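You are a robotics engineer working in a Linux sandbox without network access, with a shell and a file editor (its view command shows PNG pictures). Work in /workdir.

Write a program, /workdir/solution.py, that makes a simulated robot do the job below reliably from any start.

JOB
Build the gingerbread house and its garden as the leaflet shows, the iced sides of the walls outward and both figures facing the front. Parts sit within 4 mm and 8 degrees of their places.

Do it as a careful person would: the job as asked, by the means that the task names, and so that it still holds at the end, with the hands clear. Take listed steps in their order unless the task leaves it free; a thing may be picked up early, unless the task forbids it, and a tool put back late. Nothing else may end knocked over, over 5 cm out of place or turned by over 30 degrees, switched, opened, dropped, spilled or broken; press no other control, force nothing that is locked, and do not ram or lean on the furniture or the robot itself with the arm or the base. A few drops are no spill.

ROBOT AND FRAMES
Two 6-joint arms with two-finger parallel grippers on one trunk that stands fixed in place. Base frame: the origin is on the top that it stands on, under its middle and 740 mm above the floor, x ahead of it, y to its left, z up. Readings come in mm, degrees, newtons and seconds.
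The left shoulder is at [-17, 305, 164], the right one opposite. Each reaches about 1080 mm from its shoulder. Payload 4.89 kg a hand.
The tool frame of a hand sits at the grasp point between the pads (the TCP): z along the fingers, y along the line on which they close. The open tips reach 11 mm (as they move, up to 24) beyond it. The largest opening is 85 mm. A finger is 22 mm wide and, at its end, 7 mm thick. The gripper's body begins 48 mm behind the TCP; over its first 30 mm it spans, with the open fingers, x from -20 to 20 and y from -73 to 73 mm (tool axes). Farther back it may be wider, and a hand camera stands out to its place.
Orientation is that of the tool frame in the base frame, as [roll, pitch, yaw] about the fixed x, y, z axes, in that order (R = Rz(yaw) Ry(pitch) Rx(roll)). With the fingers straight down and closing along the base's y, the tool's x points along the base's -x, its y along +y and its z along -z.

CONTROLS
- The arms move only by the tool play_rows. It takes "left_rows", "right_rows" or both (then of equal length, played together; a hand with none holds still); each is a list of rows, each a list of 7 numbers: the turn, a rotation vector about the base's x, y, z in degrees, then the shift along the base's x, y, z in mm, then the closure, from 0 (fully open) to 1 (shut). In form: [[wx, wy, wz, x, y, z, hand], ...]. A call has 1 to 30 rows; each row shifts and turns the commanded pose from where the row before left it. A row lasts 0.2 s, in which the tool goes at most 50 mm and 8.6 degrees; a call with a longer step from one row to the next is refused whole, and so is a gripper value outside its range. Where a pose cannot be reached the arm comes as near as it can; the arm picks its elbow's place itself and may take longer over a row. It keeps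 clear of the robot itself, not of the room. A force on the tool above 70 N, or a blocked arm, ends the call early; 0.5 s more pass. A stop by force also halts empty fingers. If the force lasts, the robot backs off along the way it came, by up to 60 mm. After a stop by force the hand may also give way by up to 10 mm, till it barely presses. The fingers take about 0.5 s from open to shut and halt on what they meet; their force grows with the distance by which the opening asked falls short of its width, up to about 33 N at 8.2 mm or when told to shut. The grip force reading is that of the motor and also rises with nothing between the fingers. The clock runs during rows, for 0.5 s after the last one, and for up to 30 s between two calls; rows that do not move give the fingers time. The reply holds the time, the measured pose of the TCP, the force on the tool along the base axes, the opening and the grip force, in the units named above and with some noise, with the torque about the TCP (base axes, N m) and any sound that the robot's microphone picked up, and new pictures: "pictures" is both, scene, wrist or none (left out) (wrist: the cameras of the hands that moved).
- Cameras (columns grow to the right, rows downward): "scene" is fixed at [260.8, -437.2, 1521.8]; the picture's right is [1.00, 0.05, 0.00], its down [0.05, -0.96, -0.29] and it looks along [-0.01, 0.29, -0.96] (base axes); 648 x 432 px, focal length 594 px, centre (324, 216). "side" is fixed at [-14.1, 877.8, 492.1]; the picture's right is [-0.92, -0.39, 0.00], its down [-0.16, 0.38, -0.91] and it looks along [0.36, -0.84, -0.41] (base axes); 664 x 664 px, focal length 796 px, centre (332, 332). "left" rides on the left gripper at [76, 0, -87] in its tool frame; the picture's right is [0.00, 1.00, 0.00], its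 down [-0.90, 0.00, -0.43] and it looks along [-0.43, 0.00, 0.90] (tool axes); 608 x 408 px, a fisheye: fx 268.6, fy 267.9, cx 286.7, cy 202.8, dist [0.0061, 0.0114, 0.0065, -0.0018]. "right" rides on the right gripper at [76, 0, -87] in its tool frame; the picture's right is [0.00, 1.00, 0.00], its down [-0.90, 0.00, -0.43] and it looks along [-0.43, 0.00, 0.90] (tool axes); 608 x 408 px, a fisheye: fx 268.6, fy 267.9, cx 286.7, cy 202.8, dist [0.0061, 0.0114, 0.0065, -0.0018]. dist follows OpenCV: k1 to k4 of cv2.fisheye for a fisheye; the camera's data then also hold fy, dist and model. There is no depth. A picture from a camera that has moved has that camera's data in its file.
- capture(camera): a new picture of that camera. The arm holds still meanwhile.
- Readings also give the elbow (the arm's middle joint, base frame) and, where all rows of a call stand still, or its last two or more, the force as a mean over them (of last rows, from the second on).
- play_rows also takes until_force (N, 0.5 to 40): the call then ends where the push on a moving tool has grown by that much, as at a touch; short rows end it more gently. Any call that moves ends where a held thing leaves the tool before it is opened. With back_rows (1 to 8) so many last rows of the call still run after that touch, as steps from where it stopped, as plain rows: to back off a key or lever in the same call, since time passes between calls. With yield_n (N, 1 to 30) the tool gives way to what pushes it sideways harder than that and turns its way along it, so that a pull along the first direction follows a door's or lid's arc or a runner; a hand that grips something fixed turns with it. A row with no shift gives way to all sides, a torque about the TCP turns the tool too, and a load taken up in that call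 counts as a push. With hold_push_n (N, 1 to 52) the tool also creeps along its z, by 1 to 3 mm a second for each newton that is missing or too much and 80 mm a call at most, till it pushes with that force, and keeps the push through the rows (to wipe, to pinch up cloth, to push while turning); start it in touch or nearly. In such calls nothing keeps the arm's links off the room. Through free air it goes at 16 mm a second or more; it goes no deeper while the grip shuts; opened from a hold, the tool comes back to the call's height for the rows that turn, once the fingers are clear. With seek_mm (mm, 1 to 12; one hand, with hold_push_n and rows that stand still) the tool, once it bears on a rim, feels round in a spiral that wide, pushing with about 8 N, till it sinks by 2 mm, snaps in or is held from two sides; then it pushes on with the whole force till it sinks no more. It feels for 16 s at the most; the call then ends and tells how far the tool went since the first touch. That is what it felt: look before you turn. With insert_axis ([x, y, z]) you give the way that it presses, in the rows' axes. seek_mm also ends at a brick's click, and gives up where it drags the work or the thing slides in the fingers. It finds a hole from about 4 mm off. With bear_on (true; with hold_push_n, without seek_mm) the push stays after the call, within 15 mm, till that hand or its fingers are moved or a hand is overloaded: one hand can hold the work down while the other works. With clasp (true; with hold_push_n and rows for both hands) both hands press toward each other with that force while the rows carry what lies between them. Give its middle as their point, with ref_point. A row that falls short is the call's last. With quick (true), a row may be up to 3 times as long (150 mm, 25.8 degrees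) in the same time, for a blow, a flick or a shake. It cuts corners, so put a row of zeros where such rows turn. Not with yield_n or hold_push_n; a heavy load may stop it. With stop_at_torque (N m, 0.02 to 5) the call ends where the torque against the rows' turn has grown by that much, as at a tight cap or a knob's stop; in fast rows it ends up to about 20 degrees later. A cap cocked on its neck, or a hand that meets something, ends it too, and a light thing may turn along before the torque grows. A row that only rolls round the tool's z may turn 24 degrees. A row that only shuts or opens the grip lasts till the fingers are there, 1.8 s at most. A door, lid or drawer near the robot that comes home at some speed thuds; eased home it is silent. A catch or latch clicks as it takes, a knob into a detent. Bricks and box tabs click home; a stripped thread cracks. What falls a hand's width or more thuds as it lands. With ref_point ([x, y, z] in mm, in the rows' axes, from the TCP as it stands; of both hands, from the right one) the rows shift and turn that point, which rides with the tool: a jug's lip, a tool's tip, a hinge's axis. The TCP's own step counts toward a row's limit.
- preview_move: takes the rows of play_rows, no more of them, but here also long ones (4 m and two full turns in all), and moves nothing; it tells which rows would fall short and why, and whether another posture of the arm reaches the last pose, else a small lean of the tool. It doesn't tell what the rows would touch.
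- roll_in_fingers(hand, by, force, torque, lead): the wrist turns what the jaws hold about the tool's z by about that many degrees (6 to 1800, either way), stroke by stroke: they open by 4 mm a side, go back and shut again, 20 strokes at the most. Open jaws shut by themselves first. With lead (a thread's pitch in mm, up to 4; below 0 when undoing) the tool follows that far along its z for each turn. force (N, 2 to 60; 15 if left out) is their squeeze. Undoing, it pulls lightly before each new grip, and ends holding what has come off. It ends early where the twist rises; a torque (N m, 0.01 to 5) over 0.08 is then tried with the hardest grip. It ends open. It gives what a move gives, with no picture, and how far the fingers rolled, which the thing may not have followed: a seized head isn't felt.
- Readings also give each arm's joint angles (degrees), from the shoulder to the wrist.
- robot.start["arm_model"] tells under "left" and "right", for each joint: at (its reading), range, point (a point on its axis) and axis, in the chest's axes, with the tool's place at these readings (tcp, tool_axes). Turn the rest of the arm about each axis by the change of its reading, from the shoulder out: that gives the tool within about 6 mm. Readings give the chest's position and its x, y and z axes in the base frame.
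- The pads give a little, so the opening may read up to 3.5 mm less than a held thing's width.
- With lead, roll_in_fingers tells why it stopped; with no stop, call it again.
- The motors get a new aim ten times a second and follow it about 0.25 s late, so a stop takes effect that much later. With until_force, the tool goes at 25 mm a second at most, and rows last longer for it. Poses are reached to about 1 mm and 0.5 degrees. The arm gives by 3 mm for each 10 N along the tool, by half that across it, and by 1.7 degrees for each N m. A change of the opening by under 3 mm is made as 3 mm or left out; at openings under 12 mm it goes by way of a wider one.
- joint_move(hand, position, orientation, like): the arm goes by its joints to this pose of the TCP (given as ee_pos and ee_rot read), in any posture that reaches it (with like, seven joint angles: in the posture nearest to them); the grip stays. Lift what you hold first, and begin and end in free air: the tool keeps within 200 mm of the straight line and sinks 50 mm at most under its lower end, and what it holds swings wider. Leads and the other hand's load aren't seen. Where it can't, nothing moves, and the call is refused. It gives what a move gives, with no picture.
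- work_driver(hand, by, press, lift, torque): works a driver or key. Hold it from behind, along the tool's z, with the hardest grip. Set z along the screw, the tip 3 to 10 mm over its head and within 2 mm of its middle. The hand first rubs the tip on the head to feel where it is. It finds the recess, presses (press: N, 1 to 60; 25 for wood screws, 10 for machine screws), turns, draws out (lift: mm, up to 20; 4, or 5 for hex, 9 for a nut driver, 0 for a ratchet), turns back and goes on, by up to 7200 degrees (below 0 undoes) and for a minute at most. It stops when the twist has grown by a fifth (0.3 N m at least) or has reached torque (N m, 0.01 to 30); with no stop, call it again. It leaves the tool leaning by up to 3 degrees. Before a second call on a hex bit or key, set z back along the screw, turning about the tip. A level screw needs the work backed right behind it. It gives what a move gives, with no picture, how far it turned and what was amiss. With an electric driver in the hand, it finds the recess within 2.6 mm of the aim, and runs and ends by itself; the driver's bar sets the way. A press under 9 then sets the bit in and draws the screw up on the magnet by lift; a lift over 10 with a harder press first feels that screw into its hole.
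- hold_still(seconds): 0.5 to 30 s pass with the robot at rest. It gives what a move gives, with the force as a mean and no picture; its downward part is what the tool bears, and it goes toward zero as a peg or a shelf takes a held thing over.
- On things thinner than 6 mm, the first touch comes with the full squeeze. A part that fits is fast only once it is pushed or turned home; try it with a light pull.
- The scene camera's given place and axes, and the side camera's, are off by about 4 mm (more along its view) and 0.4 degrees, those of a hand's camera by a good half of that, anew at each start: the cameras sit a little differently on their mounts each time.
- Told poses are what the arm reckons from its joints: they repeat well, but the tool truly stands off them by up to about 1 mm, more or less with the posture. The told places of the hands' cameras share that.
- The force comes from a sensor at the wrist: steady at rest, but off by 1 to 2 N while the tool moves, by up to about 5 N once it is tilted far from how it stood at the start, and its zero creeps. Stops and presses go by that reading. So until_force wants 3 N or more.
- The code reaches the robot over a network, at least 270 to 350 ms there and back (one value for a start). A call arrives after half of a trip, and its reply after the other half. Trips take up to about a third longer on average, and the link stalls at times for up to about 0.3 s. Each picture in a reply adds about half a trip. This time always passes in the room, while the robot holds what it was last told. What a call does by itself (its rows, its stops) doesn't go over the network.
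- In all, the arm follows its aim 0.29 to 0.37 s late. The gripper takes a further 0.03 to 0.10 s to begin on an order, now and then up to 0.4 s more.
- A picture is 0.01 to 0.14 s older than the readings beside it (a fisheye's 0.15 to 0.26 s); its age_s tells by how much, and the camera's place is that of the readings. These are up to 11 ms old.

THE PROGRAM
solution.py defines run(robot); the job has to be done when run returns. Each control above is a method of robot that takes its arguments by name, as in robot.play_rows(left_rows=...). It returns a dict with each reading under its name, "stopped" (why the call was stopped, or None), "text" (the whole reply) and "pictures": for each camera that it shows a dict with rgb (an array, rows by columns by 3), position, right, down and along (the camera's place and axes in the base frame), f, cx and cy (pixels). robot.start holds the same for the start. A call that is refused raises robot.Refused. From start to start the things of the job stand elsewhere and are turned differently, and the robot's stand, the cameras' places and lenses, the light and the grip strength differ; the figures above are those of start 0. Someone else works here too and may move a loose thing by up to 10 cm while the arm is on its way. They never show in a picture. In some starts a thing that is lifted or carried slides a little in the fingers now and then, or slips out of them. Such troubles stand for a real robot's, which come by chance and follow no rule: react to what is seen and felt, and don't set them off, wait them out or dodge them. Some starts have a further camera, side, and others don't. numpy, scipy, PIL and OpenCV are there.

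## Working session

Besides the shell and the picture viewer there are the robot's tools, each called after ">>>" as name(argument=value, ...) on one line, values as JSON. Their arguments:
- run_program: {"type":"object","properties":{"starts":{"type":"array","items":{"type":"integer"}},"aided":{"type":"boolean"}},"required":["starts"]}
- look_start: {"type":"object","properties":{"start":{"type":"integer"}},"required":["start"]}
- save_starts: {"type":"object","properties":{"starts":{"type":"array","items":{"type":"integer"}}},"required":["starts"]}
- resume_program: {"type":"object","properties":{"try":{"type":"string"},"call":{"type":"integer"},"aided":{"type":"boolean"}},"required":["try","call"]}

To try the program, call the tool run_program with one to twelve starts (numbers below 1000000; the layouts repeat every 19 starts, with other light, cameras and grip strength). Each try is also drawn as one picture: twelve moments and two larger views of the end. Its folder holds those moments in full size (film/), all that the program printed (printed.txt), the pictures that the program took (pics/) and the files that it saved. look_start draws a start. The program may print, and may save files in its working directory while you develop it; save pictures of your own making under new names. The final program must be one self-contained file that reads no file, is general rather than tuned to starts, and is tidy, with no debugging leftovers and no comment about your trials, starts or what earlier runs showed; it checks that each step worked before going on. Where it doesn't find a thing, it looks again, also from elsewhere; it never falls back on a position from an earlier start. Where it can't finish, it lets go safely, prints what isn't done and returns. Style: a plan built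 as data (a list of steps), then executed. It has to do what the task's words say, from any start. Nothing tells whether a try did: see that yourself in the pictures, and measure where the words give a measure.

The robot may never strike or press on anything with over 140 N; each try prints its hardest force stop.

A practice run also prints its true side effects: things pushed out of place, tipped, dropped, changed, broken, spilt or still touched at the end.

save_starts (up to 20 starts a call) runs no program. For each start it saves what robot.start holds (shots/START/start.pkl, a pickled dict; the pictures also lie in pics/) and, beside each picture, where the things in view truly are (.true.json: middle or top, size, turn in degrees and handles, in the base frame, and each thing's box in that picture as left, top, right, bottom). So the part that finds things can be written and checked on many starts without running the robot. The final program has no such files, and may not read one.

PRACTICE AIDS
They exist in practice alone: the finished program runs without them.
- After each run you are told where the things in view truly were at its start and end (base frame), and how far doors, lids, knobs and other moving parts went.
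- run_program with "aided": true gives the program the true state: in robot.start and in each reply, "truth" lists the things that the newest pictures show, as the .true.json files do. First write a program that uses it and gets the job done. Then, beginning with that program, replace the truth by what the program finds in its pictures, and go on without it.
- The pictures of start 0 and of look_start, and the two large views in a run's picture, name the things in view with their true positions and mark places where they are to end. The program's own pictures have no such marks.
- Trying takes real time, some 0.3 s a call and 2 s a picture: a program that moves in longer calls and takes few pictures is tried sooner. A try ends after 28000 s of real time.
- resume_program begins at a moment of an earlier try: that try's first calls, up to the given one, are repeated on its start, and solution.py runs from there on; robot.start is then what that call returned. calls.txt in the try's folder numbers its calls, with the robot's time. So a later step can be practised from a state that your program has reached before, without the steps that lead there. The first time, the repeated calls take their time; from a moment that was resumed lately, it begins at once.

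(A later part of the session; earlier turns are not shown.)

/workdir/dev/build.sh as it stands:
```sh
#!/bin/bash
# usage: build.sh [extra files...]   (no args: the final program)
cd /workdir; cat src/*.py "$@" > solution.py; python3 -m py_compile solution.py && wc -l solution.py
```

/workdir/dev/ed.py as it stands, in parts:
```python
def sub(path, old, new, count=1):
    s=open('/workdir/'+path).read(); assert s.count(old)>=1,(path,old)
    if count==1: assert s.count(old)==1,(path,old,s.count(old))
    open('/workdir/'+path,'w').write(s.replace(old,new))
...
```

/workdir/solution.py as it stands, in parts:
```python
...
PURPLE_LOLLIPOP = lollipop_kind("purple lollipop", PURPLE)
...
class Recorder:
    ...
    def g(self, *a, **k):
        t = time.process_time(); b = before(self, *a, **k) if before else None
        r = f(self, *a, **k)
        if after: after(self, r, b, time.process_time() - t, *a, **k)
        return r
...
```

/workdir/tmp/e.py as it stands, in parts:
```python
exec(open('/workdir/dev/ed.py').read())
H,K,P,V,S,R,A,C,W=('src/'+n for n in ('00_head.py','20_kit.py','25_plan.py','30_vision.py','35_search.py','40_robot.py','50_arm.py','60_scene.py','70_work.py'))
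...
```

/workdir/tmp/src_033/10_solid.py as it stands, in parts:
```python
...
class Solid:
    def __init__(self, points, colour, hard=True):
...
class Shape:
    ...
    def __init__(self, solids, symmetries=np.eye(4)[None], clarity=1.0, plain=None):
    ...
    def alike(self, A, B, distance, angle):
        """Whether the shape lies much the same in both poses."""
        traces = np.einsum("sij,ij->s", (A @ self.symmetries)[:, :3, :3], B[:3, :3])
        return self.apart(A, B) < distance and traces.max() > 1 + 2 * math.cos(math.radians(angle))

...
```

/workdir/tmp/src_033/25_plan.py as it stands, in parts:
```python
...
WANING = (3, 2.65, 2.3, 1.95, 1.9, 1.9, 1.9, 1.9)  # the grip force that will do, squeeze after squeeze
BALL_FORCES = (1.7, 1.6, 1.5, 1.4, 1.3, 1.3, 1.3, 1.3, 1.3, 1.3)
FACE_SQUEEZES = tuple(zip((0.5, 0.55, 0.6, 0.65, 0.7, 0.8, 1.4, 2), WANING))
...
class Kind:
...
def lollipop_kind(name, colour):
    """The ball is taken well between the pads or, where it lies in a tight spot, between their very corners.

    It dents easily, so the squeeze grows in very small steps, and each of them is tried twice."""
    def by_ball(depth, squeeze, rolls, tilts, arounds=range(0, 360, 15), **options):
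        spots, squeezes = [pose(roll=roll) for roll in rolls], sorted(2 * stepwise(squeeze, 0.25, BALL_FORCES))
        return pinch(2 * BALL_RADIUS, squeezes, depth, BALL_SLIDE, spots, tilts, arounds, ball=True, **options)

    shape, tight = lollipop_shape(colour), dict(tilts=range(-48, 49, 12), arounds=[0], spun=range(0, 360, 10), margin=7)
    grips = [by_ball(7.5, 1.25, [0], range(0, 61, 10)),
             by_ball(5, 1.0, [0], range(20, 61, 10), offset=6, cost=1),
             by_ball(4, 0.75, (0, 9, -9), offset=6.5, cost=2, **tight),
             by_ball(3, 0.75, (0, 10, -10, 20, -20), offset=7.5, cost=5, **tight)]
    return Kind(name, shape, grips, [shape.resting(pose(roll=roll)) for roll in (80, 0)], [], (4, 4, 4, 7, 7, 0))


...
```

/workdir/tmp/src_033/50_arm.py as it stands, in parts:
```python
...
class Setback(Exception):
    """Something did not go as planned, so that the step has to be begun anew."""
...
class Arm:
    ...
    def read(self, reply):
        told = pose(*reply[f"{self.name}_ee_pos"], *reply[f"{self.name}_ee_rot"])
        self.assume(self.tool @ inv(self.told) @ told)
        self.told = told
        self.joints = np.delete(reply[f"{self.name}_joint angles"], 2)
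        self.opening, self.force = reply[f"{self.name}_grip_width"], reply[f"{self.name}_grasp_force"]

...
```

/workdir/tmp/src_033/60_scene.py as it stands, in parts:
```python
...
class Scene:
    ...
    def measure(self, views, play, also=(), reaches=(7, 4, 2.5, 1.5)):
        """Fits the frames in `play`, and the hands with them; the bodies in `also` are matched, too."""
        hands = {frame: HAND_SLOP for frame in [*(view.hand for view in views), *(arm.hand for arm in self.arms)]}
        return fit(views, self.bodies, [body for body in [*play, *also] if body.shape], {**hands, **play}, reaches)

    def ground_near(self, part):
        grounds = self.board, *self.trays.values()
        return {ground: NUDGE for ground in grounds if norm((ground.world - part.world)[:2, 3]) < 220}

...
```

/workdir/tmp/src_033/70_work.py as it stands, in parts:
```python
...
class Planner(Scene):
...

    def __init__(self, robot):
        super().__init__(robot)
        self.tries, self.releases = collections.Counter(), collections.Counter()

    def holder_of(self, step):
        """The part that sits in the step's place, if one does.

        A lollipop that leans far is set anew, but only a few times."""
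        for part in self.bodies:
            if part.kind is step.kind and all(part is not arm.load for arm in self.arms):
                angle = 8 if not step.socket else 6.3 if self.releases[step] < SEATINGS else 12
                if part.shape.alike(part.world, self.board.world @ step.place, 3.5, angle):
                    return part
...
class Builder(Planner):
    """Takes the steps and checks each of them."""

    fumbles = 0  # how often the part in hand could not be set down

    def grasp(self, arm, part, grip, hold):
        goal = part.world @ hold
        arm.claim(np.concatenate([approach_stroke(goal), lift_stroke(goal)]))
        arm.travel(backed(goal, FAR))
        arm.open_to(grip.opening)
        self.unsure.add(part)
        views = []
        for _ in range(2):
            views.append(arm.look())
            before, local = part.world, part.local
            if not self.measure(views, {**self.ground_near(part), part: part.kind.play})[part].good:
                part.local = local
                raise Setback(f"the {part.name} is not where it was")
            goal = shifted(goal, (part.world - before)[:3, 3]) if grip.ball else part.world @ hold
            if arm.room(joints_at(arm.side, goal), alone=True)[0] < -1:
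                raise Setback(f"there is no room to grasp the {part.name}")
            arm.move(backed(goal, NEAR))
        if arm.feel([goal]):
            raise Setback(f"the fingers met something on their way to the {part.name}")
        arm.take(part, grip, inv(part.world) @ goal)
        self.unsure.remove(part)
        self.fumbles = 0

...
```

```bash
cd /workdir; export OMP_NUM_THREADS=1; grep -n "def alike" -A8 src/10_solid.py; python - <<'E'
exec(open('/workdir/dev/ed.py').read())
sub('src/25_plan.py','by_ball(4, 0.75,','by_ball(4, 0.25,')
sub('src/25_plan.py','by_ball(3, 0.75,','by_ball(3, 0.25,')
sub('src/25_plan.py','BALL_FORCES = (1.7, 1.6, 1.5, 1.4, 1.3, 1.3, 1.3, 1.3, 1.3, 1.3)','BALL_FORCES = (1.7, 1.6, 1.5, 1.4, *[1.3] * 7)')
sub('src/70_work.py','''    fumbles = 0  # how often the part in hand could not be set down

    def grasp(self, arm, part, grip, hold):
        goal = part.world @ hold
''','''    def __init__(self, robot):
        super().__init__(robot)
        self.fumbles = 0  # how often the part in hand could not be set down
        self.alarms = []  # the poses in which a part was not recognised just before a grasp

    def grasp(self, arm, part, grip, hold):
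        """Looks at the part twice on the way to it, and takes hold of it.

        In the hand's shadow it may match poorly, so less will do where it has proved to be there after all."""
        goal = part.world @ hold
        needed = 0.33 if any(part.shape.alike(part.world, alarm, 2, 10) for alarm in self.alarms) else 0.5
''')
sub('src/70_work.py','''            if not self.measure(views, {**self.ground_near(part), part: part.kind.play})[part].good:
                part.local = local
                raise Setback(f"the {part.name} is not where it was")''','''            if self.measure(views, {**self.ground_near(part), part: part.kind.play})[part].share < needed:
                part.local = local
                self.alarms.append(before)
                raise Setback(f"the {part.name} is not where it was")''')
E
for s in 95 96 98; do grep -n -B7 -A2 "SETBACK" runs/033_start$s/log.txt | grep -v "fit \|   board\|tray \[" | cut -c1-190 | grep -B6 -A2 "fell short\|cannot make\|go into"; done
```

```text
68:    def alike(self, A, B, distance, angle):
69-        """Whether the shape lies much the same in both poses."""
70-        traces = np.einsum("sij,ij->s", (A @ self.symmetries)[:, :3, :3], B[:3, :3])
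71-        return self.apart(A, B) < distance and traces.max() > 1 + 2 * math.cos(math.radians(angle))
72-
73-    def squashed(self, axis, share):
74-        """The shape as it is between the fingers, and in their shade."""
75-        squash = np.eye(3) - share * np.outer(axis, axis)
76-        solids = [Solid(self.middle + (s.points - self.middle) @ squash, s.colour, s.hard) for s in self.solids]
202-[294 p122 t786]    held doubt [ 1.6  0.  -1.   0.   0.   0.1] w 6.8 3.8 on board [108.6  50.4  20.2  -0.   -0.2 -90. ] cpu 2.9
203-[295 p122 t793]    felt [0.2, -0.3, -1.3]
204-[296 p122 t795]    stopped: stopped in row 9 (right hand): the force on the tool changed by as much as was asked; the commanded pose now lies on the row's line, as far along as the tool 
206-[298 p124 t795]    held doubt [ 1.5 -0.1 -1.2  0.2 -2.8  0.1] w 6.8 4.0 on board [108.1  53.5  21.8   0.3   3.  -90.5] cpu 3.1
207-[299 p124 t802]    felt [0.2, -0.9, -1.3]
208:[299 p124 t802] SETBACK the forked tree half does not go into its place
209-[300 p124 t806]    felt [0.2, -1.0, -0.8]
210-[304 p125 t814] survey lost [] cpu 1
391-[594 p222 t1682]     lead 0.7
392-[594 p222 t1682]    held doubt [stem] False 3 turned 0.0 w 20.0 1.8 on board [ 108.4  -34.   101.4   -0.3    0.1 -104.8] cpu 2.8
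394-[596 p223 t1694]     lead 1.4
395-[596 p223 t1694]     lead 1.6
396-[596 p223 t1694]    held doubt [stem] True 4 turned 23.5 w 20.0 1.8 on board [ 108.7  -33.1   97.4  -23.6    3.  -107.9] cpu 3.6
397-[597 p223 t1703]    felt [-1.4, 0.0, -0.2]
398:[597 p223 t1703] SETBACK the left arm did not arrive (it fell short)
399-[598 p223 t1706]    felt [-1.6, -0.1, -0.2]
400:[598 p223 t1706] SETBACK the left arm fell short
401-[608 p225 t1735] survey lost [] cpu 2
318-[492 p186 t1238]    felt [0.5, -2.3, 5.1]
320-[498 p188 t1246]   LEAN purple lollipop r 4.0 z 0.0 0.74/74 2
321-[498 p188 t1246]   placed purple lollipop off by [ 4.   0.7  0.  -1.1  5.6  0. ]
322-[498 p188 t1246] STEP left fence 0
323-[498 p188 t1246]   chose left fence [215.1 250.5  11.8  -0.    0.  -90.8] cost 5.0 cpu 2
324-[498 p188 t1246]   pick right fence [ 263.9 -208.5    7.8   -0.    -0.   -83.2] grip 0 tilt 0 tool in part [ -0.    0.   40.9 180.    0.  180. ]
325:[498 p188 t1246] SETBACK the left arm cannot make way
326-[516 p192 t1314] survey lost [] cpu 4
```

```bash
cd /workdir; sed -n 184,232p runs/033_start95/log.txt | grep -v "^\[[0-9 pt]*\]        " | cut -c1-230 | sed 's/the force on the tool changed.*\[/touch [/'; sed -n 396,425p runs/033_start96/log.txt | cut -c1-200
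```

```text
[266 p112 t720]   chose right forked tree half [381.4 107.2  12.   -0.1   0.1  85.1] cost 4.3 cpu 1
[266 p112 t720]   pick right forked tree half [ 289.6 -251.5    7.9   -0.     0.   -89.3] grip 0 tilt 0 tool in part [  0.   -0.   61.9 180.    0.   -0. ]
[269 p113 t731]    fit 1 tray 0.80/566 [ 0.3  0.1 -0.   0.  -0.  -0. ]; forked tree half 0.76/98 [ 0.2 -0.   0.2  0.1  0.1 -0. ] cpu 0.2
[271 p114 t734]    fit 2 tray 0.79/1202 [ 0.1 -0.4 -0.   0.  -0.  -0. ]; forked tree half 0.73/227 [-0.4  0.1  0.8 -0.   0.5 -0.1] cpu 0.3
[273 p114 t741]    felt [0.1, -0.6, -0.1]
[276 p114 t746]    grip 6.45 -> 6.8 2.5
[278 p114 t750]    grip 6.4 -> 6.8 3.9
[284 p116 t767]    fit 2 board 0.74/1126 [-0.5 -0.9  0.  -0.  -0.  -0. ]; gable 0.73/210 ; wall 0.68/44 ; roof panel 0.87/2045  cpu 1.1
[284 p116 t767]    held doubt [ 0.3  0.  -0.5  0.4  2.2  0.4] w 6.8 3.8 on board [108.9  50.9  49.8   0.2  -2.2 -90.4] cpu 2.5
[285 p116 t773]    felt [0.2, -0.8, -0.1]
[287 p118 t773]    fit 2 board 0.71/1082 [0.1 0.  0.  0.  0.  0. ]; gable 0.74/212 ; gable 0.51/15 ; wall 0.64/65 ; roof panel 0.88/1965  cpu 1.0
[287 p118 t773]    held  [ 0.2  0.  -0.   0.  -0.   0. ] w 6.8 3.6 on board [108.   52.3  28.1   0.2   0.  -90. ] cpu 1.1
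[288 p118 t777]    stopped: stopped in row 7 (right hand): touch [-0.3, -0.6, -0.5]
[290 p120 t777]    fit 2 board 0.72/1063 [-0.1  0.  -0.  -0.   0.   0. ]; gable 0.76/210 ; gable 0.50/16 ; wall 0.64/69 ; roof panel 0.88/1941  cpu 1.1
[290 p120 t777]    held doubt [ 0.1  0.   0.1  0.2 -0.  -0. ] w 6.8 4.0 on board [107.8  51.8  22.1  -0.   -0.2 -89.9] cpu 2.6
[291 p120 t784]    felt [0.3, -0.9, -0.9]
[292 p120 t786]    stopped: stopped in row 10 (right hand): touch [-0.4, -0.8, 0.0]
[294 p122 t786]    fit 2 board 0.71/1047 [ 0. -0.  0.  0. -0.  0.]; gable 0.74/210 ; gable 0.49/16 ; wall 0.67/77 ; roof panel 0.88/1904  cpu 1.1
[294 p122 t786]    held doubt [ 1.6  0.  -1.   0.   0.   0.1] w 6.8 3.8 on board [108.6  50.4  20.2  -0.   -0.2 -90. ] cpu 2.9
[295 p122 t793]    felt [0.2, -0.3, -1.3]
[296 p122 t795]    stopped: stopped in row 9 (right hand): touch [-0.4, -0.7, -0.1]
[298 p124 t795]    fit 2 board 0.71/1058 [-0.  0. -0. -0.  0.  0.]; gable 0.77/211 ; gable 0.51/19 ; wall 0.66/74 ; roof panel 0.87/1895  cpu 1.2
[298 p124 t795]    held doubt [ 1.5 -0.1 -1.2  0.2 -2.8  0.1] w 6.8 4.0 on board [108.1  53.5  21.8   0.3   3.  -90.5] cpu 3.1
[299 p124 t802]    felt [0.2, -0.9, -1.3]
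[299 p124 t802] SETBACK the forked tree half does not go into its place
[300 p124 t806]    felt [0.2, -1.0, -0.8]
[304 p125 t814] survey lost [] cpu 1
[304 p125 t814] STEP right forked tree half 1
[308 p127 t829]    fit 2 board 0.65/1267 [ 0.6  1.8  0.  -0.   0.   0.1]; gable 0.59/281 ; wall 0.72/103 ; roof panel 0.85/1786  cpu 1.2
[308 p127 t829]    held doubt [-1.8  0.1 -0.2 -0.1 -0.9  0.2] w 6.8 2.8 on board [108.3  48.1  50.3  -0.3   0.7  90.1] cpu 3.0
[309 p127 t836]    felt [0.1, -0.3, 0.5]
[311 p129 t836]    fit 2 board 0.64/1282 [-0.1 -0.1  0.  -0.  -0.   0. ]; gable 0.61/322 ; gable 0.17/11 ; wall 0.60/124 ; roof panel 0.84/1602  cpu 1.2
[311 p129 t836]    held  [-0.4  0.   0.4  0.  -0.4  0.2] w 6.8 3.6 on board [107.9  50.6  27.6  -0.    0.6  89.4] cpu 1.3
[312 p129 t841]    felt [-0.3, -2.4, 2.8]
[314 p131 t841]    fit 2 board 0.63/1244 [ 0.   0.1 -0.   0.   0.   0. ]; gable 0.57/345 ; wall 0.59/135 ; roof panel 0.85/1377  cpu 1.1
[314 p131 t841]    held  [ 0.4  0.   0.7  0.1 -0.2 -0. ] w 6.8 3.4 on board [107.9  52.   11.4   0.3   0.4  89.9] cpu 1.2
[318 p133 t848]    fit 2 board 0.68/1296 [-0.   0.1 -0.  -0.   0.  -0. ]; forked tree half 0.76/322 [ 0.1 -0.3 -1.5  0.  -0.1  1. ]; gable 0.62/278 ; gable 0.40/28 ; wall 0.70/96 ; roof panel 0.85/1693  cpu 1.2
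[318 p133 t848]   placed right forked tree half off by [ 0.1 -0.3 -1.5  0.  -0.1  1. ]
[318 p133 t848] STEP left pointed tree half 0
[318 p133 t848]   chose left pointed tree half [165.9 125.2  11.8  -0.1  -0.1  -4.9] cost 4.8 cpu 1
[318 p133 t848]   pick left pointed tree half [367.1 389.4   7.9   0.   -0.1 -91.9] grip 0 tilt 0 tool in part [  0.   -0.   86.9 180.    0.   -0. ]
[321 p134 t858]    fit 1 tray 0.53/512 [-0.2  0.9 -0.   0.   0.  -0. ]; pointed tree half 0.87/66 [ 0.1 -0.1  0.1 -0.1  0.1 -0.1] cpu 0.1
[323 p135 t861]    fit 2 tray 0.55/1106 [ 0.  -0.1 -0.   0.   0.   0. ]; pointed tree half 0.86/154 [-0.7  0.1  0.9 -0.   0.1 -0.1] cpu 0.2
[596 p223 t1694]    held doubt [stem] True 4 turned 23.5 w 20.0 1.8 on board [ 108.7  -33.1   97.4  -23.6    3.  -107.9] cpu 3.6
[597 p223 t1703]    felt [-1.4, 0.0, -0.2]
[597 p223 t1703] SETBACK the left arm did not arrive (it fell short)
[598 p223 t1706]    felt [-1.6, -0.1, -0.2]
[598 p223 t1706] SETBACK the left arm fell short
[608 p225 t1735] survey lost [] cpu 2
[608 p225 t1735]        board [247.  150.1  -0.2  -0.1  -0.  -89.4]
[608 p225 t1735]        tray [256.3 429.4  -0.1  -0.   -0.1 -92.1]
[608 p225 t1735]        tray [ 254.6 -135.1   -0.4    0.     0.1  -89.8]
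[608 p225 t1735]        leaflet [446.6 107.7   0.4   0.1   0.  -84. ]
[608 p225 t1735] STEP purple lollipop 1
[614 p228 t1754]    fit 3 board 0.85/1501 [ 0.2 -0.2 -0.  -0.   0.  -0.1]; tray 0.83/671 [-0.1  0.3  0.  -0.  -0.   0.1]; roof panel 0.91/3291  cpu 1.9
[614 p228 t1754]     lead 2.8
[614 p228 t1754]     lead 2.7
[614 p228 t1754]    held doubt [stem] True 3 turned 1.5 w 20.0 1.7 on board [107.6 -33.5 143.9   1.2  -0.2 152. ] cpu 2.4
[615 p228 t1761]    felt [0.6, 0.4, -0.3]
[617 p230 t1761]    fit 2 board 0.83/734 [ 0.1 -0.2  0.  -0.   0.   0. ]; tray 0.81/754 [ 0.6 -0.3  0.  -0.   0.   0. ]; gable 0.58/21 ; forked tree half 0.75/242 ; pointed tree half 0.61/356 ; snowma
[617 p230 t1761]    held  [ 0.1 -0.  -0.   0.  -0.   0. ] w 20.0 1.7 on board [107.7 -33.7  79.1   0.2  -0.1 150.1] cpu 2.0
[618 p230 t1768]    felt [0.1, 0.6, 1.4]
[620 p232 t1768]    fit 2 board 0.79/740 [ 0.1  0.1  0.   0.  -0.   0. ]; tray 0.80/786 [ 0.3  0.3  0.  -0.   0.   0.1]; gable 0.55/37 ; forked tree half 0.74/252 ; pointed tree half 0.60/379 ; snowma
[620 p232 t1768]    held  [ 0.   0.  -0.1  0.   0.   0. ] w 20.0 1.4 on board [107.9 -33.7  59.3   0.1  -0.1 149.6] cpu 2.0
[621 p232 t1773]    felt [0.3, 0.4, 1.5]
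[627 p234 t1781]    fit 2 board 0.85/829 [-0.1  0.1 -0.   0.  -0.  -0. ]; tray 0.80/693 [-0.2 -0.2 -0.  -0.   0.  -0. ]; gable 0.79/145 ; forked tree half 0.75/224 ; pointed tree half 0.66/343 ; snowm
[627 p234 t1781]   LEAN purple lollipop r 4.9 z 0.0 0.89/70 2
[627 p234 t1781]   placed purple lollipop off by [-2.4 -4.2  0.   6.  -3.4  0. ]
[627 p234 t1781] STEP purple lollipop 2
[627 p234 t1781]   chose purple lollipop [213.9  41.5  59.4  -0.1  -0.  -89.5] cost 2.4 cpu 47
[627 p234 t1781]   pick left purple lollipop [209.7  43.9  59.4   5.9  -3.4 -89.6] grip 0 tilt 0 tool in part [   1.     1.7   16.2 -178.2    6.6   74.5]
[631 p235 t1822]    fit 1 board 0.90/742 [ 0.2  0.2  0.  -0.  -0.   0. ]; tray 0.66/507 [-0.6  0.1 -0.   0.  -0.  -0. ]; purple lollipop 0.82/24 [-0.2 -0.4 -0.3 -0.4 -1.   0. ] cpu 0.3
[633 p236 t1825]    fit 2 board 0.89/1309 [-0.  -0.1  0.  -0.  -0.   0. ]; tray 0.64/994 [ 0.  -0.1 -0.   0.  -0.  -0. ]; purple lollipop 0.82/59 [-0.2 -0.3 -0.7 -0.4 -1.1  0. ] cpu 0.6
```

```bash
cd /workdir; export OMP_NUM_THREADS=1; dev/build.sh; awk 'length>120' solution.py | wc -l; python -m pyflakes solution.py 2>&1 | head; python -c "
import ast,sys; ast.parse(open('solution.py').read()); exec(open('solution.py').read()); print('ok', [g.squeezes[::4] for g in PURPLE_LOLLIPOP.grips][2])"; grep -n -i "open(\|pickle\|truth\|debug\|trial\|print(" solution.py; sed -n 1,40p solution.py; rm -rf tmp/src_034; cp -r src tmp/src_034; md5sum solution.py
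```

```text
2371 solution.py
0
python3.13: No module named pyflakes
ok [(0.25, 1.7), (0.75, 1.5), (1.25, 1.3), (1.75, 1.3), (2.25, 1.3), (2.75, 1.3)]
2349:                print(f"{step.name}: {setback}")
2369:            print(f"Stopped: {trouble!r}")
2371:    print(f"Not done: {missing}" if missing else "The house and its garden are built.")
"""Builds the gingerbread house and its garden.

PLAN lists the steps of the leaflet, each with a kind of part, its place on the board and its way there. The program
keeps a model of all that stands on the table and fits it to the pictures of the hands' cameras. For each step it
picks the arm and the grip that suit both the part and its place, measures how the part sits in the fingers, sets it
down by sight and touch, and looks at the outcome. After a setback it surveys the table anew and goes on from there.
"""
import collections
import contextlib
import functools
import itertools
import math
from dataclasses import dataclass

import cv2
import numpy as np
from scipy.spatial import ConvexHull
from scipy.spatial.transform import Rotation

# ----------------------------------------------------------------------------
# Poses (4 x 4 matrices, mm and degrees)
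# ----------------------------------------------------------------------------


def pose(x=0.0, y=0.0, z=0.0, roll=0.0, pitch=0.0, yaw=0.0):
    T = np.eye(4)
    T[:3, :3] = Rotation.from_euler("xyz", [roll, pitch, yaw], degrees=True).as_matrix()
    T[:3, 3] = x, y, z
    return T


def twisted(twist):
    """The pose of a shift and a rotation vector."""
    T = np.eye(4)
    T[:3, :3] = Rotation.from_rotvec(twist[3:], degrees=True).as_matrix()
    T[:3, 3] = twist[:3]
    return T


def twist_of(T):
c587457c423771f9fa093aaabbff2cd3  solution.py
```

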